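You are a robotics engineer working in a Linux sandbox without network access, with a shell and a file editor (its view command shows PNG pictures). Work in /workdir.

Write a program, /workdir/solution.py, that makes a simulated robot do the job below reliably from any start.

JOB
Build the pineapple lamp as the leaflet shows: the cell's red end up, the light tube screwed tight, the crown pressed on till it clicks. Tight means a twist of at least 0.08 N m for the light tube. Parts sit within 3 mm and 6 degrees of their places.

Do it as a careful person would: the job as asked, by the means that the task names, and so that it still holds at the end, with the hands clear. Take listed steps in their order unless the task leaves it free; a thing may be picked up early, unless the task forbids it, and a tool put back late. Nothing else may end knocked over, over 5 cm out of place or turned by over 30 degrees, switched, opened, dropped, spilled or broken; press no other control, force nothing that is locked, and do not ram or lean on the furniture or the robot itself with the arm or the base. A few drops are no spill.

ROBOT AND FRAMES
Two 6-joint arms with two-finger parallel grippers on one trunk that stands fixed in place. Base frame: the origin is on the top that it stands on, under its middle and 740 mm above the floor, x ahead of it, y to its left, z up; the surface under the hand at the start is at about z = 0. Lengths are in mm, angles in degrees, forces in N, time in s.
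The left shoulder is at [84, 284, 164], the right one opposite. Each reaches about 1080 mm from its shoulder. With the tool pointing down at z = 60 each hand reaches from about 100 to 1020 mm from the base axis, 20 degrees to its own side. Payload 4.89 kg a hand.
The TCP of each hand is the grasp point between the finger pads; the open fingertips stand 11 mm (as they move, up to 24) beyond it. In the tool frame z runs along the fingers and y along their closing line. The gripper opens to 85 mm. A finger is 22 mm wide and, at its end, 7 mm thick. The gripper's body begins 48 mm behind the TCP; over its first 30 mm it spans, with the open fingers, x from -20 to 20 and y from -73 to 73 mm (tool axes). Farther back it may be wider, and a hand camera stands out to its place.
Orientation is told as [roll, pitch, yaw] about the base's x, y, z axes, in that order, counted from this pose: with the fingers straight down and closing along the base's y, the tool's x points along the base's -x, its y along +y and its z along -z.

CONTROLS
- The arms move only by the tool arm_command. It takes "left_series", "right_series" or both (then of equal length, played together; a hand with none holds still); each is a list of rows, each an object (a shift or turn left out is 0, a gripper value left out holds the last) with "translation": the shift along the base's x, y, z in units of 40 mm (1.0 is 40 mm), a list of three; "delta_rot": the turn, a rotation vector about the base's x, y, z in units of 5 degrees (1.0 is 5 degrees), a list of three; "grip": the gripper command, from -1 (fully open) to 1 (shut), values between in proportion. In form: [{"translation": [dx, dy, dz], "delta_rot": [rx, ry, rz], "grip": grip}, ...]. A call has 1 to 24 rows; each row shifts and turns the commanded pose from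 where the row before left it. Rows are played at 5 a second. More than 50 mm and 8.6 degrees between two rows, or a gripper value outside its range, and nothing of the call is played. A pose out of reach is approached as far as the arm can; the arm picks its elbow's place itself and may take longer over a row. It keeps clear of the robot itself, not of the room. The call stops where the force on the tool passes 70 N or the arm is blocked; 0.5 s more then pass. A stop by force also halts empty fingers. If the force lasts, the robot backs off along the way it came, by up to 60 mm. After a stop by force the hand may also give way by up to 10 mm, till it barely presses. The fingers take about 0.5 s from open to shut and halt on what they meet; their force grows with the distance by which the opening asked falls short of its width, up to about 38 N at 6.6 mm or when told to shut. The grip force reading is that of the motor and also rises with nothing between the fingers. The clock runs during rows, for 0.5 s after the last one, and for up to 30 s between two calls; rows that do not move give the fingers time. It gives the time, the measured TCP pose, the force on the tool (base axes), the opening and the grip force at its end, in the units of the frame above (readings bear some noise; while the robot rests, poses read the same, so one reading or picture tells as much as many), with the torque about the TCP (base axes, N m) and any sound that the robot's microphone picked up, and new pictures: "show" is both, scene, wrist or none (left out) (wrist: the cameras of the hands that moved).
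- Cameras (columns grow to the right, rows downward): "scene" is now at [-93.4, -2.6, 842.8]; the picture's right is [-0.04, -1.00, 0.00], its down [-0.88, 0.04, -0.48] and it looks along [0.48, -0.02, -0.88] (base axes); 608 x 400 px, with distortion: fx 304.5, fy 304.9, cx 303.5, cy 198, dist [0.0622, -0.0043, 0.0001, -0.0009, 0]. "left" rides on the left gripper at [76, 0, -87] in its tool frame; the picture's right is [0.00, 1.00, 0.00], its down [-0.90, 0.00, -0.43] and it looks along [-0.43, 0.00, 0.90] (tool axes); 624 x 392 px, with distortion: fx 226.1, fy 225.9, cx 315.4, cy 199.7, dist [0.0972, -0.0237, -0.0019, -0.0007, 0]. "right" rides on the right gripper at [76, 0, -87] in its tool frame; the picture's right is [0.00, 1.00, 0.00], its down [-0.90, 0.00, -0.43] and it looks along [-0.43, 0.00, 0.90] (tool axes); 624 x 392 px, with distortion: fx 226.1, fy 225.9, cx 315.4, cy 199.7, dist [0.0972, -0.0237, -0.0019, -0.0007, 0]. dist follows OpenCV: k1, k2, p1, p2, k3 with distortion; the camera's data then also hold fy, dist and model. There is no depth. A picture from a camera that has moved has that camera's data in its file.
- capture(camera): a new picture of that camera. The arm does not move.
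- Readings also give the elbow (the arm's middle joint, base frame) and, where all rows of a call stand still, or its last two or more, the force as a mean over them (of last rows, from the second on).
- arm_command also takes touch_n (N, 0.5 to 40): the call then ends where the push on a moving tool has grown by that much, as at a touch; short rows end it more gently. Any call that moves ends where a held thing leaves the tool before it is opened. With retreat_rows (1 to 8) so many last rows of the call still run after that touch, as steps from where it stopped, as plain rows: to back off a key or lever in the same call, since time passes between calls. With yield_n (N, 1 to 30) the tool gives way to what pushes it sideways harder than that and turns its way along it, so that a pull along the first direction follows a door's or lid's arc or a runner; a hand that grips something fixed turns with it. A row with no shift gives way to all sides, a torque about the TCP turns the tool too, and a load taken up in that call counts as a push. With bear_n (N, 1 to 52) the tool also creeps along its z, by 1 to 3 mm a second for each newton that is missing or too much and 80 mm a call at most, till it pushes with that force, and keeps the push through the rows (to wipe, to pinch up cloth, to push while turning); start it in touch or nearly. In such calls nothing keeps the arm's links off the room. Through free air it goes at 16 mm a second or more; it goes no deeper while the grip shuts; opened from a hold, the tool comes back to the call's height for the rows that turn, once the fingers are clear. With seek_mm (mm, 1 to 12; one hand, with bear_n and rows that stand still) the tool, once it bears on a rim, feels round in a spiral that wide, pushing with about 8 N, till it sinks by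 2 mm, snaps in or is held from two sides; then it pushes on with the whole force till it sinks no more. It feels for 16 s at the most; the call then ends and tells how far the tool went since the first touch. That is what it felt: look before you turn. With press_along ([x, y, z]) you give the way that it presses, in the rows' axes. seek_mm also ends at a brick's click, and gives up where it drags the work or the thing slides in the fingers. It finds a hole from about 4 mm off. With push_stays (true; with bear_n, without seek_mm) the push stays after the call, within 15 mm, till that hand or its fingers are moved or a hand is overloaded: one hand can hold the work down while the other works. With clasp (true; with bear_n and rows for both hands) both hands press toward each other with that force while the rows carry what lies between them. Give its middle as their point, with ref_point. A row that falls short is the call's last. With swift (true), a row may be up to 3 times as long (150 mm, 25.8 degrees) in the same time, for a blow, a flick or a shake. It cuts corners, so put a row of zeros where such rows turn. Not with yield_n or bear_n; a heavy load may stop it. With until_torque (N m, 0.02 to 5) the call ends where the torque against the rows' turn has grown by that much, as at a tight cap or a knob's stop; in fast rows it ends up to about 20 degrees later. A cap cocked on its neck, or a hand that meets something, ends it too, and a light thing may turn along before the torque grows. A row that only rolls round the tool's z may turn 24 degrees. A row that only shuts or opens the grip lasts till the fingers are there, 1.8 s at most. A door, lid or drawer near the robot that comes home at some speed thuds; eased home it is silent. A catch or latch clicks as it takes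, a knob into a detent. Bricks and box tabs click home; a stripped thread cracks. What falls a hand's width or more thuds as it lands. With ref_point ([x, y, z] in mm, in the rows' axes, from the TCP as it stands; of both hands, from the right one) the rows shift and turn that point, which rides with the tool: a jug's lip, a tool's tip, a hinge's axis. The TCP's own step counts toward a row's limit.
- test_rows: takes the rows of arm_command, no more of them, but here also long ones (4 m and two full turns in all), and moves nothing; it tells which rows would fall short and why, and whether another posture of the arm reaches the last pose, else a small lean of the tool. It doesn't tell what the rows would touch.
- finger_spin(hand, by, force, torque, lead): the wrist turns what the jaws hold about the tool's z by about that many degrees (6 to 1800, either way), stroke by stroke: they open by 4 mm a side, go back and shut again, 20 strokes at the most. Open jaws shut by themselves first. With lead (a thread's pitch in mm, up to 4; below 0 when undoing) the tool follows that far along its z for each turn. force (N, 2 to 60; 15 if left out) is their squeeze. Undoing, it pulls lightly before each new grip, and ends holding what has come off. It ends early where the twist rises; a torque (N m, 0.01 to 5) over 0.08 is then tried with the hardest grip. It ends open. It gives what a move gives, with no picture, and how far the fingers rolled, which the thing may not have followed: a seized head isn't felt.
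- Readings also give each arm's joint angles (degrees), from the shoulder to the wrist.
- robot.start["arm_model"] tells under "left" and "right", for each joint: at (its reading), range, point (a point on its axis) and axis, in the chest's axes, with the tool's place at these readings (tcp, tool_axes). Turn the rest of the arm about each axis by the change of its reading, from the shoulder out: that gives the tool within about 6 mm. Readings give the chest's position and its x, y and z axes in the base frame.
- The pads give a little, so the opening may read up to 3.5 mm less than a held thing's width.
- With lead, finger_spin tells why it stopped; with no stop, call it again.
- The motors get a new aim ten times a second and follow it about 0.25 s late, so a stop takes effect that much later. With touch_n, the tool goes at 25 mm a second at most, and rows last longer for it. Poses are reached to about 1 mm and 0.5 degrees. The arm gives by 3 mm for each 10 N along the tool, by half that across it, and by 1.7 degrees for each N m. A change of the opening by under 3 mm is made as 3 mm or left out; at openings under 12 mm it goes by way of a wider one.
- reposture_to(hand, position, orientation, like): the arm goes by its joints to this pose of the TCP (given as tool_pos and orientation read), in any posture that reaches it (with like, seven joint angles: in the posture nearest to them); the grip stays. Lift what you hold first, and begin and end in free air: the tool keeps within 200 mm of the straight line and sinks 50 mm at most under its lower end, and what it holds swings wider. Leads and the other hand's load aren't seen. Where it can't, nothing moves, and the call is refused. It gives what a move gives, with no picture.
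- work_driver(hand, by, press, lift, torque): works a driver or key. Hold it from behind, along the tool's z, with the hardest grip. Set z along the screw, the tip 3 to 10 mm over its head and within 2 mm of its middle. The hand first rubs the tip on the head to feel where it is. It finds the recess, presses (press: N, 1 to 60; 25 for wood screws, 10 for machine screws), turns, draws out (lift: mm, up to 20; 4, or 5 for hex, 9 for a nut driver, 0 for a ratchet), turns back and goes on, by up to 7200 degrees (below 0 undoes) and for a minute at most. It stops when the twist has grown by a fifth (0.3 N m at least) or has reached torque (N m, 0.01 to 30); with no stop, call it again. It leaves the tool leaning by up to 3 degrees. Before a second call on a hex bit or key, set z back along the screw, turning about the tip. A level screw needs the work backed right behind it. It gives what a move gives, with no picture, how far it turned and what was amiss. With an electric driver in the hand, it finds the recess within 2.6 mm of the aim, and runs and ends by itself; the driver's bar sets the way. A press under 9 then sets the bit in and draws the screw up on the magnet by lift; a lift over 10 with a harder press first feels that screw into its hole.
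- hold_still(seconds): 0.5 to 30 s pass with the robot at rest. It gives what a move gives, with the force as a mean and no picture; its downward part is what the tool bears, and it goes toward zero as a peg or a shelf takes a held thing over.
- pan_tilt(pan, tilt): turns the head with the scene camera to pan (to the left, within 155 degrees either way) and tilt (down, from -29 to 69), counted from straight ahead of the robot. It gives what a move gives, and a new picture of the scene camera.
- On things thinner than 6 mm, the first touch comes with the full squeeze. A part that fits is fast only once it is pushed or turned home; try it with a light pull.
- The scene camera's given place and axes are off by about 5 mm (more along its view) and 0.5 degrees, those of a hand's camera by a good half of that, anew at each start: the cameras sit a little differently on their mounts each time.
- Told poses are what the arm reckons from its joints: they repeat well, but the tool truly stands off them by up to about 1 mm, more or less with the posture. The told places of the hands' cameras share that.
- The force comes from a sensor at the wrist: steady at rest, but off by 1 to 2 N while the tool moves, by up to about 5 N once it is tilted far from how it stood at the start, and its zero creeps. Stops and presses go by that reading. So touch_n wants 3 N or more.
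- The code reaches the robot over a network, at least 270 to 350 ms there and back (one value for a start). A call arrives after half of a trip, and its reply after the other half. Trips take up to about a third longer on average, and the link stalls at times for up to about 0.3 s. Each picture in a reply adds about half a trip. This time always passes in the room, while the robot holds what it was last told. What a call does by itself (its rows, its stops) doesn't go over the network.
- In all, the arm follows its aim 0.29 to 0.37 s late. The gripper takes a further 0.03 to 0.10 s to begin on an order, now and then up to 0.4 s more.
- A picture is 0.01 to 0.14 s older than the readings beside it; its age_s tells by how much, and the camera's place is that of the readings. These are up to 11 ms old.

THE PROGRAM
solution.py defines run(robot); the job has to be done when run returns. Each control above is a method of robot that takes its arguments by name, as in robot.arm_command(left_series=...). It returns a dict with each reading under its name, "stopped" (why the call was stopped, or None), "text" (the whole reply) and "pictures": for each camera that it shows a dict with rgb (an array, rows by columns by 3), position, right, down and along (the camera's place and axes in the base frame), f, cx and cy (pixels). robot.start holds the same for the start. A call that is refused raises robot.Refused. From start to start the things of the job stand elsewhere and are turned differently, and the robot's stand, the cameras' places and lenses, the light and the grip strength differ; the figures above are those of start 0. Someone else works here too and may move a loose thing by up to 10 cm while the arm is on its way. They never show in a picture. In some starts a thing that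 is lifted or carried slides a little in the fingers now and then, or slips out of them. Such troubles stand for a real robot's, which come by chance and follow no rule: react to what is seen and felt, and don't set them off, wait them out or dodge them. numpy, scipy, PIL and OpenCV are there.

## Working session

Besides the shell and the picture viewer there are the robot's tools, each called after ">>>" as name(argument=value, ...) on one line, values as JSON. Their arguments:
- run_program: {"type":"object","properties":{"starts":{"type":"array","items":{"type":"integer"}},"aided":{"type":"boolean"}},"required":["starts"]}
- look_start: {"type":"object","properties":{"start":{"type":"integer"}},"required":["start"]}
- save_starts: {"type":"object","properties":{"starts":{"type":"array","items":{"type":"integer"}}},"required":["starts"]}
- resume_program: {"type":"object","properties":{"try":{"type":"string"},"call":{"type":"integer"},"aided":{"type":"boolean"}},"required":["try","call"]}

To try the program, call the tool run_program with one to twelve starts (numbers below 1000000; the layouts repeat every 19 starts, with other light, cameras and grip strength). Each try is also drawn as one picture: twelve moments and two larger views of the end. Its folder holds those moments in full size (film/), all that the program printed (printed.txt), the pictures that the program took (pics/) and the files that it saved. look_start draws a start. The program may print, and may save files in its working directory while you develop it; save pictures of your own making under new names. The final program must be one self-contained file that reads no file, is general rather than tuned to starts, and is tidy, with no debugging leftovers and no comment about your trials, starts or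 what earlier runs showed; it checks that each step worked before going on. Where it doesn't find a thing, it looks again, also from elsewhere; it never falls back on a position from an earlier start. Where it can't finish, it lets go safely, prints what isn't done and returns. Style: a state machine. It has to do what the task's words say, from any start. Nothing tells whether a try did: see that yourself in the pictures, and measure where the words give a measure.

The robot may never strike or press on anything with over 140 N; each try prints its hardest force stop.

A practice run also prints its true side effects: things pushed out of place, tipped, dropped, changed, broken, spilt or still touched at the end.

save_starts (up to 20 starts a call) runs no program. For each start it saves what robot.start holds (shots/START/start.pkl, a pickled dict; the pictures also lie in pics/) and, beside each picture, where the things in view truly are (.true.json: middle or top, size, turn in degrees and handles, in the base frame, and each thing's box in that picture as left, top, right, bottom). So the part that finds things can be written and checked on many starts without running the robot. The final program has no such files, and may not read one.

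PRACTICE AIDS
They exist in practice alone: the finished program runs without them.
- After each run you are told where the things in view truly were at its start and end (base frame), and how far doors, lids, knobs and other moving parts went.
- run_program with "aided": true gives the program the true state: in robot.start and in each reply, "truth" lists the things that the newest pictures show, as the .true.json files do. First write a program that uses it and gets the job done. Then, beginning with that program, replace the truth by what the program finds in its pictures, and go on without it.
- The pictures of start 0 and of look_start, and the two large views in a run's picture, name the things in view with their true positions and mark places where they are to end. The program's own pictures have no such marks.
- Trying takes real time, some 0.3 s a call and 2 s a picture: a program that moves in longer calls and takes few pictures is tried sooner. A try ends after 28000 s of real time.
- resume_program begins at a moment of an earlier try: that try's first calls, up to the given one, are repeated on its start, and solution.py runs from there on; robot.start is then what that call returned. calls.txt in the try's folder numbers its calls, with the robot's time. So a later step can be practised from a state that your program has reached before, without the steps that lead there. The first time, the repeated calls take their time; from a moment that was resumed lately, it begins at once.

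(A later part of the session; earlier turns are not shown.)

```bash
cd /workdir/dev && cat src/f_table.py src/g_plan.py
```

```text
# ------------------------------------------------------------------------ the map of things

FAINT, FAIR, GOOD = 0.3, 0.45, 0.65     # likenesses
TABLE_EDGE = -100.0                     # the table ends just behind the robot's stand
SWEEP = [np.array([x, y, 15.0]) for x, y in ((300, 0), (330, 280), (330, -280), (140, 190), (140, -190),
                                             (480, 330), (480, -330), (280, 520), (280, -520))]
SLIPS = [(9, 0, 0), (-9, 0, 0), (0, 9, 0), (0, -9, 0), *((0, 0, swivel) for swivel in range(-60, 61, 20))]


class Table:
    """Where the things on the table were last seen."""

    def __init__(self):
        self.poses = {}         # of the foot and the loose parts
        self.lamp = [FOOT]      # the parts that are together
        self.leaflet = frame([300, 0, 0])   # taken to be close by until it is found
        self.leaflet_found = False
        self.held = None        # the part that is in a hand

    def join(self, part):
        self.lamp.append(part)
        del self.poses[part]

    def stacked(self, foot):
        return {part: foot @ frame(UP * part.seat) for part in self.lamp}

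    def known(self):
        return {**self.poses, **(self.stacked(self.poses[FOOT]) if FOOT in self.poses else {})}

    def balls(self, without=()):
        return np.vstack([NO_BALLS, *(carried(pose, part.balls) for part, pose in self.known().items()
                                      if part not in without)])

    def ground(self, part, point, slack=0):
        """The height of what a part rests on at a point: the table or, if it has fallen there, the foot."""
        if part in SLIM and FOOT in self.poses:
            return FOOT.height * (18 < norm((point - self.poses[FOOT][:3, 3])[:2]) < FOOT.radius + slack)
        return 0

    def cover(self, view, part, pose=None):
        """What the leaflet, the lamp and a held part take up of a picture in which another part is sought."""
        things = {other: place for other, place in self.known().items()
                  if other is self.held or other in self.lamp and part is not FOOT}
        if part is FOOT and pose is not None:
            things.update(self.stacked(pose))
        if part in SLIM and (pose is None or part.floor(pose) > FOOT.height / 2):
            things.pop(FOOT, None)
        things[LEAFLET] = self.leaflet
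        things.pop(part, None)
        return view.cover(things)

    def slid(self, view, part, pose, reaches):
        """The pose of a resting part, slid over the table onto its edges in a picture."""
        turns = part is LEAFLET or part.whorl or on_its_side(pose)
        return view.fit(part, lambda numbers: nudged(pose, part.middle(pose), [*numbers[:2], 0], UP * numbers[2]),
                        [40, 40, 30 if turns else 0.1], self.cover(view, part, pose), reaches)

    def sighting(self, view, part, pose, reaches=(8, 4, 3)):
        pose = self.slid(view, part, pose, reaches)
        return view.likeness(part, pose, self.cover(view, part, pose)), pose

    def guesses(self, view, part):
        """For each patch of a part's colours and each way in which it can rest, the likeliest poses."""
        for point, tilt, ground in product(view.patches(part, self.cover(view, part)), part.tilts, (0, FOOT.height)):
            rest = frame(UP * ground) @ part.resting(tilt)
            spot = (point + (view.eye - point) * part.middle(rest)[2] / view.eye[2]) * [1, 1, 0]
            if TABLE_EDGE < spot[0] < self.leaflet[0, 3] + BACK_ROW and ground <= self.ground(part, spot, slack=20):
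                poses = ([frame(spot, UP * yaw) @ rest for yaw in range(0, 360, 15)] if on_its_side(rest)
                         else part.spins(frame(spot) @ rest))
                cover = self.cover(view, part, poses[0])
                overlap, pose = likeliest((view.overlap(part, pose, cover), pose) for pose in poses)
                yield overlap, pose
                if on_its_side(pose):
                    yield overlap, nudged(pose, spot, 0, UP * 180)

    def sightings(self, view, part):
        """Pairs of likeness and pose for the places in a picture where a part may be."""
        guesses = sorted(self.guesses(view, part), key=lambda guess: -guess[0])[:6]
        poses, expected = [pose for overlap, pose in guesses if overlap > 0.2], part.tilts[0]
        if part in self.poses:
            poses.append(part.let_down(self.poses[part], self.ground(part, part.middle(self.poses[part]))))
            expected = tilt_of(poses[-1])
        for pose in poses:
            distance = norm(view.eye - pose[:3, 3])
            pose = self.slid(view, part, pose, np.maximum(3, np.array([4000, 2500]) // distance))
            likeness, pose = self.sighting(view, part, pose, (4, 3))
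            doubt = 0.02 + (distance / 2200) ** 2    # from afar, tilts look much alike
            unsupported = abs(part.floor(pose) - self.ground(part, part.middle(pose))) > 1
            yield likeness - doubt * (abs(tilt_of(pose) - expected) > 20) - 0.2 * unsupported, pose

    def believable(self, view, part, likeness, pose):
        """Whether a sighting counts. It takes a good one to call a part moved whose old place is hidden."""
        if part not in self.poses or likeness > GOOD:
            return likeness > FAIR
        old = part.middle(self.poses[part])
        return likeness > FAIR and (norm(old - part.middle(pose)) < 25
                                    or view.sees(old[None], self.balls((part,)))[0])

    def update(self, view):
        """Enters the foot and the loose parts that a picture shows, and returns them."""
        if not self.leaflet_found:
            self.find_leaflet(view)
        if not self.leaflet_found:
            return []
        likeness, pose = self.sighting(view, LEAFLET, self.leaflet, (20, 10, 4))
        if likeness > max(FAINT, view.likeness(LEAFLET, self.leaflet, self.cover(view, LEAFLET))):
            self.leaflet = pose
        sought = [part for part in PARTS if part not in self.lamp[1:] and part is not self.held]
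        sightings = [(*sighting, part) for part in sought for sighting in self.sightings(view, part)]
        seen = {}
        for likeness, pose, part in sorted(sightings, key=lambda sighting: -sighting[0]):
            taken = any(norm(part.middle(pose) - other.middle(place)) < 0.6 * (part.radius + other.radius)
                        for other, place in seen.items())
            if part not in seen and not taken and self.believable(view, part, likeness, pose):
                seen[part] = pose
        self.poses.update(seen)
        return list(seen)

    def find_leaflet(self, view):
        cover = view.cover({})
        poses = [frame([x, y, 0], UP * yaw)
                 for x, y, yaw in product(range(240, 700, 30), range(-330, 331, 30), (-12, 0, 12))]
        pose = likeliest((view.overlap(LEAFLET, pose, cover), pose) for pose in poses)[1]
        likeness, pose = self.sighting(view, LEAFLET, pose, (10, 6, 3, 3))
        if likeness > FAIR:
            self.leaflet, self.leaflet_found = pose, True

    def locate(self, view, part):
        """The pose of a part that should be in a picture."""
        likeness, pose = self.sighting(view, part, self.poses[part])
        if likeness > GOOD:
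            self.poses[part] = pose
        elif part not in self.update(view):
            raise Setback(f"the {part.name} is not where it was")
        return self.poses[part]

    def camera_mount(self, views):
        """The correction of a hand camera's pose with which its views of the foot agree."""
        found = []
        for view in views:
            start = self.slid(view, FOOT, self.poses[FOOT], (16, 8))
            cover = self.cover(view, FOOT, start)
            pose = view.fit(FOOT, lambda shift: frame(shift) @ start, [50] * 3, cover)
            found.append(view.edges(FOOT, pose, cover, 3))

        def misfit(numbers):
            foot, mount = frame([*numbers[6:], 0]) @ self.poses[FOOT], frame(numbers[:3], numbers[3:6])
            return np.concatenate([view.misfit(edges, foot, mount) for view, edges in zip(views, found)])

        if sum(len(edges) > 40 for edges in found) < 3:
            raise Setback("too few pictures show the lamp's foot")
        numbers = np.zeros(8)
        for _ in range(3):
            numbers = settled(misfit, numbers, [12, 12, 30, 1.5, 1.5, 1.5, 100, 100])
        if np.percentile(np.abs(misfit(numbers)), 80) > 1:
            raise Setback("the pictures of the lamp's foot disagree")
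        self.poses[FOOT] = frame([*numbers[6:], 0]) @ self.poses[FOOT]
        return frame(numbers[:3], numbers[3:6])

    def in_hand(self, view, tool, held):
        """The held part's pose in the tool frame. It can slide and swivel between the pads."""
        part, cover = self.held, view.cover({})
        pads = UP * (fingertip(part.width) - part.reach)

        def moved(start, numbers):
            x, z, swivel, spin = numbers
            return nudged(start, pads, [x, 0, z], [0, swivel, 0]) @ frame(turn=UP * spin)

        def fitted(slip, freedom, reaches):
            start = max(part.spins(moved(held, [*slip, 0])), key=lambda spun: view.overlap(part, tool @ spun, cover))
            seen = view.fit(part, lambda numbers: tool @ moved(start, numbers),
                            [freedom, freedom, 2 * freedom, 20 if part.whorl else 0.1], cover, reaches)
            pose = np.linalg.inv(tool) @ seen
            slide, swivel = norm(apply(pose @ np.linalg.inv(held), pads) - pads), norm(pose[:3, 2] - held[:3, 2])
            doubt = 1 + slide / 25 + 0.8 * np.sqrt(swivel)
            return np.sqrt(view.overlap(part, seen, cover) * view.support(part, seen, cover, (0, 1)) / doubt), pose

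        near = fitted((0, 0, 0), 0.2, (5, 3, 3))
        far = likeliest(fitted(slip, 3, (14, 8, 4, 3, 3)) for slip in SLIPS)
        return far[1] if far[0] > near[0] + 0.04 else near[1]

    def on_lamp(self, view, part):
        """The pose of a part on the lamp's axis, or None if it is not there."""
        seat, cover = self.poses[FOOT] @ frame(UP * part.seat), view.cover({})
        view.tell_apart("orange", "wood")

        def fitted(rise):
            start = max(part.spins(frame(UP * rise) @ seat), key=lambda pose: view.overlap(part, pose, cover))
            pose = view.fit(part, lambda numbers: start @ frame(numbers[:3], UP * numbers[3]),
                            [0.2, 0.2, 20, 20 if part.whorl else 0.1], cover, (5, 3, 3))
            return view.likeness(part, pose, cover) * (pose[2, 3] > part.seat - 4), pose

        likeness, pose = likeliest(map(fitted, np.arange(0, part.mouth - part.seat, 5)))
        return pose if likeness > FAINT else None

    def places_to_look(self, part):
        """Where the part was last seen, then where those of its colour were, then all over the table."""
        alike = [other for other in self.poses if telling_colours(other) == telling_colours(part)]
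        alike.sort(key=lambda other: other is not part)
        return [other.middle(self.poses[other]) * [1, 1, 0] + 15 * UP for other in alike] + SWEEP


def likeliest(sightings):
    return max(sightings, key=lambda sighting: sighting[0])


# -------------------------------------------------------------------------------- planning

YAWS = np.arange(0.0, 360.0, 15.0)
LEANS = (0, 45, -45, 35, -35, 20, -20, 55)
FLIP_LEANS = (0, 70)    # for a part that is upside down
PUT_LEANS = (-48, 58)   # least and most with which the hand can set a part on the table
HOVER = 66.0            # over a grasp or a place on the table
OVER_MOUTH = 14.0       # between a held part and the top of the lamp
RUN_UP, PUSH = 18.0, 45.0   # before the fingers meet a part that they push, and after
LEAST_ROOM, GOOD_ROOM, AMPLE_ROOM = 1.0, 10.0, 24.0
WORK_MIDDLE = np.array([310.0, 0.0, 0.0])   # where both arms have the most freedom


class Purpose(Enum):
    FIT = auto()        # put the part on the lamp
    TURN = auto()       # tip it toward upright and set it down
    SHIFT = auto()      # set it down where it is easier to take


def pinched(held):
    """A part's pose in the tool frame once the closing pads have centred and squared it."""
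    on_pads = held[:3, 3] - held[:3, 2] * dot(held[:3, 3], held[:3, 2])
    axis = held[:3, 2] * [1, 0, 1]
    turn = Rotation.align_vectors([axis / norm(axis)], [held[:3, 2]])[0].as_rotvec(degrees=True)
    return nudged(held, on_pads, on_pads * [0, -1, 0], turn)


class Grasp:
    def __init__(self, arm, purpose, stance, pose):
        self.arm, self.purpose, self.stance = arm, purpose, stance
        self.held = np.linalg.inv(tool_pose(stance)) @ pose         # the part's pose in the tool frame
        self.tilt = wrap(upright_lean(self.held) - stance[4])       # of the part as it is taken
        self.end_tilt = self.tilt                                   # and as it is put down
        if purpose is not Purpose.SHIFT:                            # upside down, it is tipped past its edge
            self.end_tilt = 0 if abs(self.tilt) < 135 else -65

    @property
    def end_lean(self):
        return wrap(upright_lean(self.held) - self.end_tilt)

    @property
    def put_leans(self):
        """The leans with which the part may be put down: as meant, nearly so, or else as it was taken."""
        eased = self.end_lean - np.sign(self.end_lean) * np.array([0, 6, 12])
        as_taken = np.clip(wrap(upright_lean(self.held) - self.tilt), -35, 45)
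        return [*eased[(eased > PUT_LEANS[0]) & (eased < PUT_LEANS[1])], as_taken]

    @property
    def askew(self):
        """Whether the closing fingers would swivel the part."""
        return abs(self.held[1, 2]) > 0.2

    def suits(self, part, slack=3):
        if self.purpose is Purpose.SHIFT or self.askew:
            return self.purpose is Purpose.SHIFT
        if self.purpose is Purpose.FIT:
            return self.end_tilt == 0 and part.leans[0] - slack < self.end_lean < part.leans[1] + slack
        return abs(self.tilt) > 45 and PUT_LEANS[0] < self.end_lean < PUT_LEANS[1]


def grasp_stances(part, pose, lean):
    """The stances with a given lean in which the pads close across a resting part's axis."""
    if on_its_side(pose):
        yaws = heading(pose[:3, 2]) + np.array([0, 180, -25, 25, 155, 205])
    else:
        yaws = heading(pose[:3, 1]) + np.arange(0, 360, part.whorl) if part.whorl else YAWS
    point, angle = apply(pose, UP * part.hold), np.radians(abs(lean))
    finger_corner = part.reach * np.cos(angle) + 11 * np.sin(angle)
    point[2] = max(point[2], part.floor(pose) + finger_corner + 2.5)
    return stances_at(point, UP * (fingertip(part.width) - part.reach), yaws, lean)


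def over_lamp(part, seated):
    return raised(seated, part.mouth - part.seat + OVER_MOUTH)


def stood_back(stance):
    """The stance moved so far that the held part does not hide what lies below it."""
    return stance + np.r_[np.interp(stance[4], (0, 45, 65), (35, 80, 150)) * level(stance[3]), 0, 0]


class Planner:
    """Chooses stances for looking, grasping, setting down and fitting."""

    def __init__(self, arms, table):
        self.arms, self.table = arms, table     # the builder comes first
        self.refused = []                       # stances that the controller would not take
        self.troubled = []                      # stances in which something went wrong

    def space(self, arm, opening, without=(), load=NO_BALLS):
        return Space(arm.side, opening, self.table.balls(without), self.table.leaflet, load)

    def ranked(self, space, stances, lifts=(0,), least=LEAST_ROOM):
        """Pairs of merit and stance for the stances that have room, the best first."""
        if len(stances) == 0:
            return []
        stances = unwound(space.side, stances)
        room = space.room(stances, lifts)
        for side, stance in self.refused:
            if side == space.side:
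                room[span(stances * [1, 1, 0, 1, 1], stance * [1, 1, 0, 1, 1]) < 20] = 0
        merit = (np.minimum(room, AMPLE_ROOM) - 0.03 * np.abs(posture(space.side, stances)[0][:, 5])
                 - 0.1 * np.abs(stances[:, 4]))
        for stance in self.troubled:
            merit -= 12 * np.exp(-(span(stances * [1, 1, 0, 1, 1], stance * [1, 1, 0, 1, 1]) / 80) ** 2)
        return [(merit[k], stances[k]) for k in np.argsort(-merit) if room[k] > least]

    def lookouts(self, arm, point, lean=0, distance=100):
        """Stances from which the hand camera has a free view of a point."""
        stances = stances_at(point, UP * distance, YAWS, lean)
        space = self.space(arm, FULL_OPENING)
        stances = stances[space.measure(stances)[1] > TRAVEL_HEIGHT]
        return [stance for _, stance in self.ranked(space, stances, least=GOOD_ROOM)]

    def seatings(self, arm, part, held):
        """Stances that hold a part in its place in the lamp."""
        seat = self.table.poses[FOOT][:3, 3] + UP * part.seat
        space = self.space(arm, part.gape, (part, *self.table.lamp))
        stances = stances_at(seat, held[:3, 3], YAWS, upright_lean(held))
        lifts = np.linspace(0, part.mouth - part.seat + HOVER, 4)
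        return [stance for _, stance in self.ranked(space, stances, lifts)
                if space.room(stood_back(over_lamp(part, stance)))[0] > LEAST_ROOM]

    def ways_to_fit(self, arm, part):
        held = np.linalg.inv(tool_pose(grasp_stances(part, np.eye(4), part.leans[0])[0]))
        return len(self.seatings(arm, part, held))

    def choose_builder(self):
        """Puts first the arm that has the most ways to fit the part for which it has the fewest."""
        def merit(arm):
            ways = [self.ways_to_fit(arm, part) for part in ORDER if part not in self.table.lamp]
            return min(ways) + np.mean(ways) - len(YAWS) * (ways[0] == 0)
        self.arms.sort(key=merit, reverse=True)

    def grasps(self, part, pose, purpose, least):
        """The grasps of a resting part that serve a purpose, the best first."""
        found = []
        leans = LEANS if tilt_of(pose) < 135 else FLIP_LEANS
        stances = np.vstack([grasp_stances(part, pose, lean) for lean in leans])
        stances = stances[[Grasp(None, purpose, stance, pose).suits(part) for stance in stances]]
        for arm in self.arms[:1] if purpose is Purpose.FIT else self.arms:
            space = self.space(arm, part.gape, (part,))
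            for merit, stance in self.ranked(space, stances, (0, HOVER / 2, HOVER), least):
                grasp = Grasp(arm, purpose, stance, pose)
                found.append((merit + 8 * (arm is self.arms[0]) - 20 * grasp.askew, grasp))
        return [grasp for _, grasp in sorted(found, key=lambda pair: -pair[0])]

    def before_leaflet(self, points):
        return -apply(np.linalg.inv(self.table.leaflet), points)[:, 0]

    def free_spots(self, part):
        """Spots on the table with room for a part, the handiest first."""
        spots = WORK_MIDDLE + np.array([[x, y, 0] for x in range(-120, 161, 40) for y in range(-240, 241, 40)])
        room = np.minimum(distance_to(self.table.balls((part,)) * [1, 1, 0, 1], spots), self.before_leaflet(spots))
        room -= max(part.radius, part.height / 2)
        merit = np.minimum(room, 50) - 0.15 * norm(spots - WORK_MIDDLE)
        return [spots[k] for k in np.argsort(-merit) if room[k] > 8]

    def put_stances(self, part, grasp, leans):
        """Stances that set the part down where it can well be taken for fitting or turning, the best first."""
        space = self.space(grasp.arm, part.gape, (part,))
        for lean, spot in product(leans, self.free_spots(part)[:20]):
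            stances = stances_at(spot, part.middle(grasp.held), YAWS[::2], lean)
            tool = tool_pose(stances[0])
            fingers = carried(tool, finger_balls(part.width))
            stances = raised(stances, -min(part.floor(tool @ grasp.held), *(fingers[:, 2] - fingers[:, 3])))
            for _, stance in self.ranked(space, stances, (0, HOVER), GOOD_ROOM):
                pose = part.let_down(tool_pose(stance) @ grasp.held)
                if any(self.grasps(part, pose, purpose, GOOD_ROOM + 6) for purpose in (Purpose.FIT, Purpose.TURN)):
                    yield stance

    def choose_grasp(self, part):
        """The most direct way to get a part onto the lamp, or None. A tight one comes last."""
        for least, purpose in product((GOOD_ROOM, LEAST_ROOM), Purpose):
            for grasp in self.grasps(part, self.table.poses[part], purpose, least)[:4]:
                if (self.seatings(grasp.arm, part, grasp.held) if purpose is Purpose.FIT
                        else next(self.put_stances(part, grasp, [grasp.end_lean]), None) is not None):
                    return grasp
        return None

    def choose_push(self, part):
        """An arm and the two stances between which its shut fingers push a part into the open."""
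        pose, others = self.table.poses[part], np.vstack([self.table.balls((part,)), MAST, ARM_BASES])
        middle, balls = part.middle(pose) * [1, 1, 0], carried(pose, part.balls)

        def merit(way):
            places = [balls[:, :3] + share * PUSH * way for share in (0.3, 1)]
            rooms = [(np.minimum(distance_to(others, place), self.before_leaflet(place)) - balls[:, 3]).min()
                     for place in places]
            return 5 * min(rooms[0], 0) + min(rooms[1], AMPLE_ROOM) - 0.1 * norm(middle + PUSH * way - WORK_MIDDLE)

        for way, lean, arm in product(sorted(level(YAWS), key=merit, reverse=True)[:12], (0, 35), self.arms):
            behind = dot(middle - apply(pose, part.points), way).max() + RUN_UP
            tips = middle - behind * way + UP * (4 + 11 * np.sin(np.radians(lean)))
            starts = stances_at(tips, UP * fingertip(0), heading(way) + YAWS[::3], lean)
            for _, start in self.ranked(self.space(arm, 0), starts, (0, HOVER / 2, HOVER)):
                end = start + np.r_[(RUN_UP + PUSH) * way, 0, 0]
                if self.space(arm, 0, (part,)).room(between(start, end)).min() > -2:
                    return arm, start, end
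        self.refused.clear()
        raise Setback(f"there is no room to take the {part.name} or to push it free")

    def grasp_on_lamp(self, part):
        arm, pose = self.arms[0], self.table.poses[part]
        space = self.space(arm, part.gape, (part, *self.table.lamp))
        for _, stance in self.ranked(space, grasp_stances(part, pose, part.leans[0]), (0, HOVER, 2 * HOVER)):
            return Grasp(arm, Purpose.FIT, stance, pose)
        raise Setback(f"there is no room to take hold of the {part.name} again")

    def way_up(self, arm):
        """The stance as far over the present one as is needed to clear the lamp, or as the arm can reach."""
        stances = np.linspace(arm.stance, raised(arm.stance, np.clip(220 - arm.stance[2], 0, 150)), 16)
        room = self.space(arm, arm.opening, PARTS).room(stances)
        return stances[np.cumprod(room[1:] >= min(room[0] - 1, LEAST_ROOM)).sum()]

    def stroke(self, arm):
        """The least and the most yaw through which the hand can spin where it stands."""
        space = self.space(arm, TUBE.gape, (TUBE, *self.table.lamp))
        ends = []
        for sign in (-1, 1):
            stances = arm.stance + np.outer(sign * np.arange(0, 145, 5), [0, 0, 0, 1, 0])
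            room = space.room(stances)
            ends.append(stances[np.cumprod(room >= min(room[0], TRAVEL_ROOM)).sum() - 1, 3])
        return ends
```

```bash
cd /workdir/dev && cat src/h_job.py
```

```text
# --------------------------------------------------------------------------------- the job

PITCH = 2.0             # of the tube's thread
THREAD_ANGLE = 1080.0   # through which it turns from first touch to its stop
TIGHT = 0.17            # twist to which the tube is turned; the job asks for 0.08
BEARING = 8.0           # pressing down on the tube keeps the foot from turning along
SEAT_TOLERANCE = 2.5
CHAMFER = 2.8           # width of the funnel round each hole
SHIFTS = np.mgrid[-25:26, -25:26].reshape(2, -1).T * 0.2     # at which a hole is sought
MOST_PECKS = 16
MOST_SETBACKS = 12      # for each part
USUAL_SET_DOWNS = 3     # for each part
MOST_STEPS = 600


def screwed(stance, angle):
    """A stance turned clockwise down the tube's thread."""
    return stance - np.array([0, 0, PITCH * angle / 360, angle, 0])


def likeliest_hole(misses):
    """Where to try next, from rows of x, y and height at which a part has come down beside its hole.
    On the hole's chamfer it stops as much higher as it is off the middle."""
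    distances = cdist(SHIFTS, misses[:, :2])
    misfit = len(misses) * np.var(np.minimum(distances, CHAMFER) - misses[:, 2], axis=1)
    tried = np.exp(-(distances / 0.6) ** 2).sum(1)
    return SHIFTS[np.argmin(8 * misfit + 4 * tried + 0.5 * dot(SHIFTS, SHIFTS))]


class State(Enum):
    CLEAR = auto()      # take both arms out of the head camera's view
    SURVEY = auto()     # map the table with the head camera
    APPOINT = auto()    # choose the arm that builds
    CALIBRATE = auto()  # find how a camera truly sits on its hand
    FIND = auto()       # locate the next part with a hand camera
    PICK = auto()       # choose a grasp and take the part
    NUDGE = auto()      # push it free where the fingers have no room round it
    SET_DOWN = auto()   # put it where, or how, it can be taken for fitting
    ALIGN = auto()      # carry it over the lamp and measure both
    INSERT = auto()     # lower it into its place
    SCREW = auto()      # turn the tube tight
    PRESS = auto()      # push a part home
    RELEASE = auto()
    VERIFY = auto()     # see that the part sits in its place
    REGRIP = auto()     # take hold again of a part that sits too high
    RECOVER = auto()
    FINISH = auto()
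    GIVE_UP = auto()
    END = auto()


class Job:
    """The state machine. Each state has a method of its name, which returns the next state."""

    def __init__(self, robot):
        self.robot = robot
        self.arms = [Arm(robot, "left"), Arm(robot, "right")]
        self.table = Table()
        self.planner = Planner(self.arms, self.table)
        self.arm = self.arms[0]     # the only arm that may be out of its parking place
        self.grasp = None           # while a part is held
        self.seated = None          # the stance that holds the part in its place
        self.entered = False        # whether the part is thought to be on the lamp
        self.secured = False        # whether it was screwed tight or pressed home there
        self.setbacks = Counter()
        self.set_downs = Counter()

    @property
    def part(self):
        return next((part for part in ORDER if part not in self.table.lamp), None)

    def run(self):
        state = State.CLEAR
        for _ in range(MOST_STEPS):
            state = self.step(state)
            if state is State.END:
                return
        self.give_up()

    def step(self, state):
        try:
            return getattr(self, state.name.lower())()
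        except (Setback, self.robot.Refused) as trouble:
            if isinstance(trouble, NoWay) and len(self.planner.refused) % 8:
                return state
            return self.set_back(trouble, state if state is State.CLEAR else State.RECOVER)

    def set_back(self, trouble, remedy):
        print(f"Setback: {trouble}")
        self.planner.troubled.append(self.arm.stance)
        self.setbacks[self.part] += 1
        return remedy if self.setbacks[self.part] <= MOST_SETBACKS else State.GIVE_UP

    def take_anew(self, trouble):
        """Has the held part stood on the table for another grasp."""
        self.grasp.purpose = Purpose.TURN
        return self.set_back(trouble, State.SET_DOWN)

    # Helpers

    def travel(self, goal, *onward):
        """Goes round all obstacles to a goal, provided that the arm could go on from there."""
        arm, load, without = self.arm, NO_BALLS, ()
        if span(arm.stance, goal) < 2:
            return
        if self.grasp:
            load, without = carried(self.grasp.held, self.part.balls), (self.part,)
        way = self.planner.space(arm, arm.opening, without, load).route(arm.stance, goal)
        if way is None or not arm.can_move(*way, *onward):
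            self.planner.refused.append((arm.side, goal))
            raise NoWay(f"the {arm.side} arm cannot get there")
        arm.move(*way)
        arm.trim()

    def park(self):
        self.travel(parked(self.arm.side))

    def use(self, arm):
        if arm is not self.arm:
            self.park()
            self.arm = arm
        return arm

    def view(self, pan=None):
        """A new picture from the working hand or, with a pan, from the head."""
        arm, table = self.arm, self.table
        table.held = self.part if self.grasp else None
        if self.grasp:
            table.poses[self.part] = arm.pose @ self.grasp.held
        balls = np.vstack([arm_balls(each.side, each.stance, each.opening) for each in self.arms])
        if pan is None:
            return View(self.robot.capture(camera=arm.side)["pictures"][arm.side], balls, arm.mount)
        return View(self.robot.pan_tilt(pan=pan, tilt=65)["pictures"]["scene"], balls)

    def overviews(self):
        """Pictures of the whole table: from the head and, if those do not serve, from the hands."""
        self.travel(aside(self.arm.side) if self.grasp else parked(self.arm.side))
        for pan in (0, 25, -25):
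            yield self.view(pan)
        for arm, lean in product([self.arm] if self.grasp else self.arms, (-25, 15)):
            self.use(arm)
            self.travel(overlook(arm.side, lean))
            yield self.view()

    def look_at(self, point, leans=(0, -20, 20)):
        """A close picture of a point from whichever hand can take one, or None."""
        for arm in self.arms:
            for lean in leans:
                for stance in self.planner.lookouts(arm, point, lean)[:1]:
                    self.use(arm)
                    self.travel(stance)
                    arm.grip(FULL_OPENING)
                    return self.view()
        return None

    def holding(self):
        return (self.part.hub or self.part.width) - 3.5 < self.arm.opening < self.part.width + 3.5

    def check_hold(self):
        if not self.holding():
            raise Setback(f"the {self.part.name} is not between the pads")

    def take(self, grasp):
        """Lowers the open hand round the part and shuts it."""
        arm = self.arm
        if arm.feel(grasp.stance, step=5):
            if arm.pose[2, 3] > grasp.stance[2] + 3:
                raise Setback(f"the fingers met something on the way to the {self.part.name}")
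            arm.move(raised(arm.stance, 2))
        arm.grip(0)
        self.check_hold()
        grasp.held = pinched(np.linalg.inv(arm.pose) @ self.table.poses[self.part])
        self.grasp = grasp

    def let_go(self, lift=HOVER):
        self.arm.grip(self.part.gape)
        self.grasp = None
        self.arm.move(raised(self.arm.stance, lift), step=20)

    def shift_grip(self, stance):
        """Lets go of the light tube and takes it again in another stance."""
        arm = self.arm
        arm.grip(TUBE.gape)
        arm.move(raised(arm.stance, BEARING * GIVE), rest=0)
        arm.trim()
        arm.move(stance, turn=22 if abs(stance[4] - arm.stance[4]) < 0.5 else 8)
        arm.grip(0)
        self.check_hold()

    def gap(self):
        """How far the held part is above its seat."""
        return self.arm.pose[2, 3] - self.seated[2]

    # States

    def clear(self):
        for arm in self.arms:
            place = parked(arm.side)
            high = raised(arm.stance, place[2] - arm.stance[2])
            near = drawn_in(arm.side, high)
            arm.move(high, near, *swing(arm.side, near, place), place)
        return State.SURVEY

    def survey(self):
        if not any(FOOT in self.table.update(view) for view in self.overviews()):
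            raise Setback("the leaflet and the lamp's foot are not both in view")
        if not self.arms[0].calibrated:
            return State.APPOINT
        if self.grasp:
            return State.ALIGN if self.grasp.purpose is Purpose.FIT else State.SET_DOWN
        return State.VERIFY if self.entered else State.FIND

    def appoint(self):
        self.planner.choose_builder()
        self.use(self.arms[0])
        return State.CALIBRATE

    def calibrate(self):
        arm, views, taken = self.arm, [], []
        helping = arm is not self.arms[0]
        arm.calibrated = helping    # should this fail, the arm that only fetches does without
        built = max(part.seat + part.height for part in self.table.lamp) - FOOT.height
        arm.grip(FULL_OPENING)
        for lean, distance in ((0, 140), (0, 60), (20, 70), (0, 60), (45, 130), (0, 60)):
            stances = self.planner.lookouts(arm, FOOT.middle(self.table.poses[FOOT]), lean, distance + built)
            if stances:
                stance = max(stances, key=lambda new: min([100, *(abs(wrap(new[3] - old[3]))
                                                                  for old in taken if old[4] == lean)]))
                self.travel(stance)
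                taken.append(stance)
                views.append(self.view())
                self.table.update(views[-1])
        arm.mount = arm.mount @ self.table.camera_mount(views)
        arm.calibrated = True
        return State.PICK if helping else State.FIND

    def find(self):
        for point in self.table.places_to_look(self.part):
            view = self.look_at(point)
            if view and self.part in self.table.update(view):
                return State.PICK
        self.entered = True
        raise Setback(f"the {self.part.name} is nowhere on the table")

    def pick(self):
        part = self.part
        if not self.planner.ways_to_fit(self.arms[0], part):
            return self.set_back(f"the {self.arms[0].side} arm has no room at the lamp", State.APPOINT)
        grasp = self.planner.choose_grasp(part)
        if grasp is None:
            return self.set_back(f"there is no room to take the {part.name}", State.NUDGE)
        arm = self.use(grasp.arm)
        if not arm.calibrated:
            return State.CALIBRATE
        arm.grip(part.gape)
        self.travel(raised(grasp.stance, HOVER), grasp.stance)
        if part not in self.table.update(self.view()):
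            raise Setback(f"the {part.name} is not where it was")
        pose = self.table.poses[part]
        stance = min(unwound(arm.side, grasp_stances(part, pose, grasp.stance[4])),
                     key=lambda new: span(new, grasp.stance))
        moved, grasp = span(stance, grasp.stance) > 12, Grasp(arm, grasp.purpose, stance, pose)
        if moved or not grasp.suits(part) or self.planner.space(arm, part.gape, (part,)).room(stance)[0] < 0:
            return State.PICK
        arm.move(raised(stance, HOVER - 20), rest=0)
        self.take(grasp)
        arm.move(raised(stance, HOVER), step=20, rest=0)
        self.check_hold()
        return State.ALIGN if grasp.purpose is Purpose.FIT else State.SET_DOWN

    def nudge(self):
        arm, start, end = self.planner.choose_push(self.part)
        self.use(arm).grip(0)
        self.travel(raised(start, HOVER), start, end)
        if arm.feel(start, step=5):
            raise Setback(f"the fingers met something beside the {self.part.name}")
        arm.feel(end, step=4)
        clear = start + 0.8 * (arm.stance - start)
        arm.move(clear, raised(clear, HOVER), step=20)
        return State.FIND

    def set_down(self):
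        arm, part, grasp = self.arm, self.part, self.grasp
        stance = next(self.planner.put_stances(part, grasp, grasp.put_leans), None)
        if stance is None:
            raise Setback(f"there is no room to set the {part.name} down")
        self.travel(raised(stance, HOVER), stance)
        self.check_hold()
        view, before = self.view(), grasp.end_lean
        self.table.update(view)
        grasp.held = self.table.in_hand(view, arm.pose, grasp.held)
        if abs(grasp.end_lean - before) > 3 or self.planner.space(arm, part.gape, (part,)).room(stance)[0] < 0:
            return State.SET_DOWN
        if not (arm.feel(raised(stance, 8), step=5) or arm.feel(raised(stance, -30), step=2)):
            raise Setback(f"the {part.name} did not meet the table")
        self.table.poses[part] = part.let_down(arm.pose @ grasp.held)
        self.let_go()
        self.set_downs[part] += 1
        if self.set_downs[part] > USUAL_SET_DOWNS:
            return self.set_back(f"the {part.name} had to be set down once more", State.FIND)
        return State.FIND

    def align(self):
        arm, part, grasp = self.arm, self.part, self.grasp
        seatings = self.planner.seatings(arm, part, grasp.held)
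        if not seatings:
            return self.take_anew(f"there is no room to fit the {part.name}")
        above = over_lamp(part, seatings[0])
        self.travel(stood_back(above), above, seatings[0])
        self.check_hold()
        view = self.view()
        grasp.held = self.table.in_hand(view, arm.pose, grasp.held)
        if not grasp.suits(part, slack=8):
            return self.take_anew(f"the {part.name} has swivelled in the fingers")
        seat = self.table.locate(view, FOOT)[:3, 3] + UP * part.seat
        stance = stances_at(seat, grasp.held[:3, 3], [seatings[0][3]], upright_lean(grasp.held))[0]
        if span(stance, seatings[0]) > 20:
            return State.ALIGN
        self.seated = stance
        return State.INSERT

    def insert(self):
        arm, part, aim = self.arm, self.part, self.seated
        height, misses, plays = part.mouth - part.seat + OVER_MOUTH, [], []
        for _ in range(MOST_PECKS):
            arm.move(raised(self.seated, height), step=20)
            if not arm.feel(raised(self.seated, -8)) or self.gap() < -5:
                raise Setback(f"the {part.name} did not meet the lamp")
            self.check_hold()
            if self.gap() < max(6.5, 0.4 * (part.mouth - part.seat)):
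                self.entered = True
                return State.SCREW if part is TUBE else State.PRESS
            misses.append(arm.pose[:3, 3] - aim[:3])
            plays.append(arm.pose[:2, 3] - self.seated[:2])
            height = self.gap() + 4
            arm.move(raised(self.seated, height), rest=0)
            self.seated = aim + np.r_[likeliest_hole(np.array(misses)) - np.mean(plays, 0), 0, 0, 0]
        arm.move(over_lamp(part, self.seated), step=20)
        return self.take_anew(f"the {part.name} does not go in")

    def screw(self):
        arm, turned = self.arm, 0.0
        low, high = self.planner.stroke(arm)
        tube = tool_pose(raised(self.seated, self.gap())) @ self.grasp.held
        top = np.r_[grasp_stances(TUBE, frame(tube[:3, 3]), 0)[0, :3], high, 0]
        if norm(top[:2] - self.seated[:2]) > 1 or abs(self.seated[4]) > 1:      # it has slid in the fingers
            self.shift_grip(top)
        arm.rest()
        slack = arm.twist
        while turned < THREAD_ANGLE + 720:
            stroke = arm.stance[3] - low
            pace = 12 if turned + stroke < THREAD_ANGLE - 90 else 5
            arm.move(arm.bearing(BEARING), step=2, rest=0)
            if arm.move(screwed(arm.stance, stroke), turn=pace, rest=0, until_torque=0.08):
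                arm.move(arm.bearing(BEARING), step=2, rest=0)
                for _ in range(min(20, int((arm.stance[3] - low) / 2))):
                    arm.move(screwed(arm.bearing(BEARING), 2), rest=2)
                    if arm.twist - slack > TIGHT:
                        return State.RELEASE
            turned += max(stroke - (arm.stance[3] - low), 60)
            self.shift_grip(raised(top, -PITCH * min(turned, THREAD_ANGLE) / 360))
        raise Setback("the light tube does not come tight")

    def press(self):
        arm, part = self.arm, self.part
        most = 55 if part is CROWN else 30
        while arm.push < most and arm.stance[2] > self.seated[2] - 0.4 * most:
            home = arm.clicked if part is CROWN else self.gap() < 1 and arm.push > 5
            if home:
                return State.RELEASE
            arm.move(raised(arm.stance, -1.5))
            self.check_hold()
        if part is CROWN:
            raise Setback("the leaf crown did not click")
        return State.RELEASE

    def release(self):
        arm, part = self.arm, self.part
        if arm.push > 2 * BEARING:
            arm.move(arm.bearing(2))
        self.table.poses[part] = self.table.poses[FOOT] @ frame(UP * part.seat)
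        self.secured = True
        self.let_go(part.mouth - part.seat + HOVER)
        return State.VERIFY

    def verify(self):
        part = self.part
        view = self.look_at(self.table.poses[FOOT][:3, 3] + UP * (part.seat + part.height), (-25, 0, 20))
        if view is None:
            raise Setback("no hand camera can see the lamp")
        self.table.locate(view, FOOT)
        pose = self.table.on_lamp(view, part)
        if pose is None:
            self.entered = self.secured = False
            raise Setback(f"the {part.name} is not on the lamp")
        self.table.poses[part] = pose
        if not self.secured or pose[2, 3] > part.seat + SEAT_TOLERANCE:
            return self.set_back(f"the {part.name} is not home", State.REGRIP)
        print(f"The {part.name} is fitted.")
        self.table.join(part)
        self.entered = self.secured = False
        self.planner.refused.clear()
        self.planner.troubled.clear()
        return State.FIND if self.part else State.FINISH

    def regrip(self):
        arm, part = self.use(self.arms[0]), self.part
        grasp = self.planner.grasp_on_lamp(part)
        self.seated = raised(grasp.stance, part.seat - self.table.poses[part][2, 3])
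        arm.grip(part.gape)
        self.travel(raised(self.seated, part.mouth - part.seat + HOVER), grasp.stance)
        self.entered = False
        self.take(grasp)
        self.entered = True
        return State.SCREW if part is TUBE else State.PRESS

    def recover(self):
        arm, part = self.arm, self.part
        arm.rest()
        if self.grasp:
            self.table.poses[part] = arm.pose @ self.grasp.held
            if self.entered or not self.holding():
                self.grasp = None
                self.entered |= norm(arm.pose[:2, 3] - self.table.poses[FOOT][:2, 3]) < FOOT.radius
        if part and not self.grasp:
            arm.grip(part.gape)
        arm.move(self.planner.way_up(arm), step=15)
        return State.SURVEY if part else State.FINISH

    def finish(self):
        self.park()
        print("The lamp is built.")
        return State.END

    def give_up(self):
        missing = [part.name for part in ORDER if part not in self.table.lamp]
        print("Not done: " + ("fitting the " + ", ".join(missing) if missing else "parking the arm"))
        with suppress(Setback, self.robot.Refused):
            if self.grasp and not self.entered:
                self.set_down()
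        with suppress(Setback, self.robot.Refused):
            if self.grasp and not self.entered:
                self.arm.feel(raised(self.arm.stance, -self.arm.stance[2]))
        with suppress(Setback, self.robot.Refused):
            if self.part:
                self.arm.grip(self.part.gape)
                self.grasp = None
                self.arm.move(self.planner.way_up(self.arm), step=15)
            self.park()
        return State.END


def run(robot):
    Job(robot).run()
```

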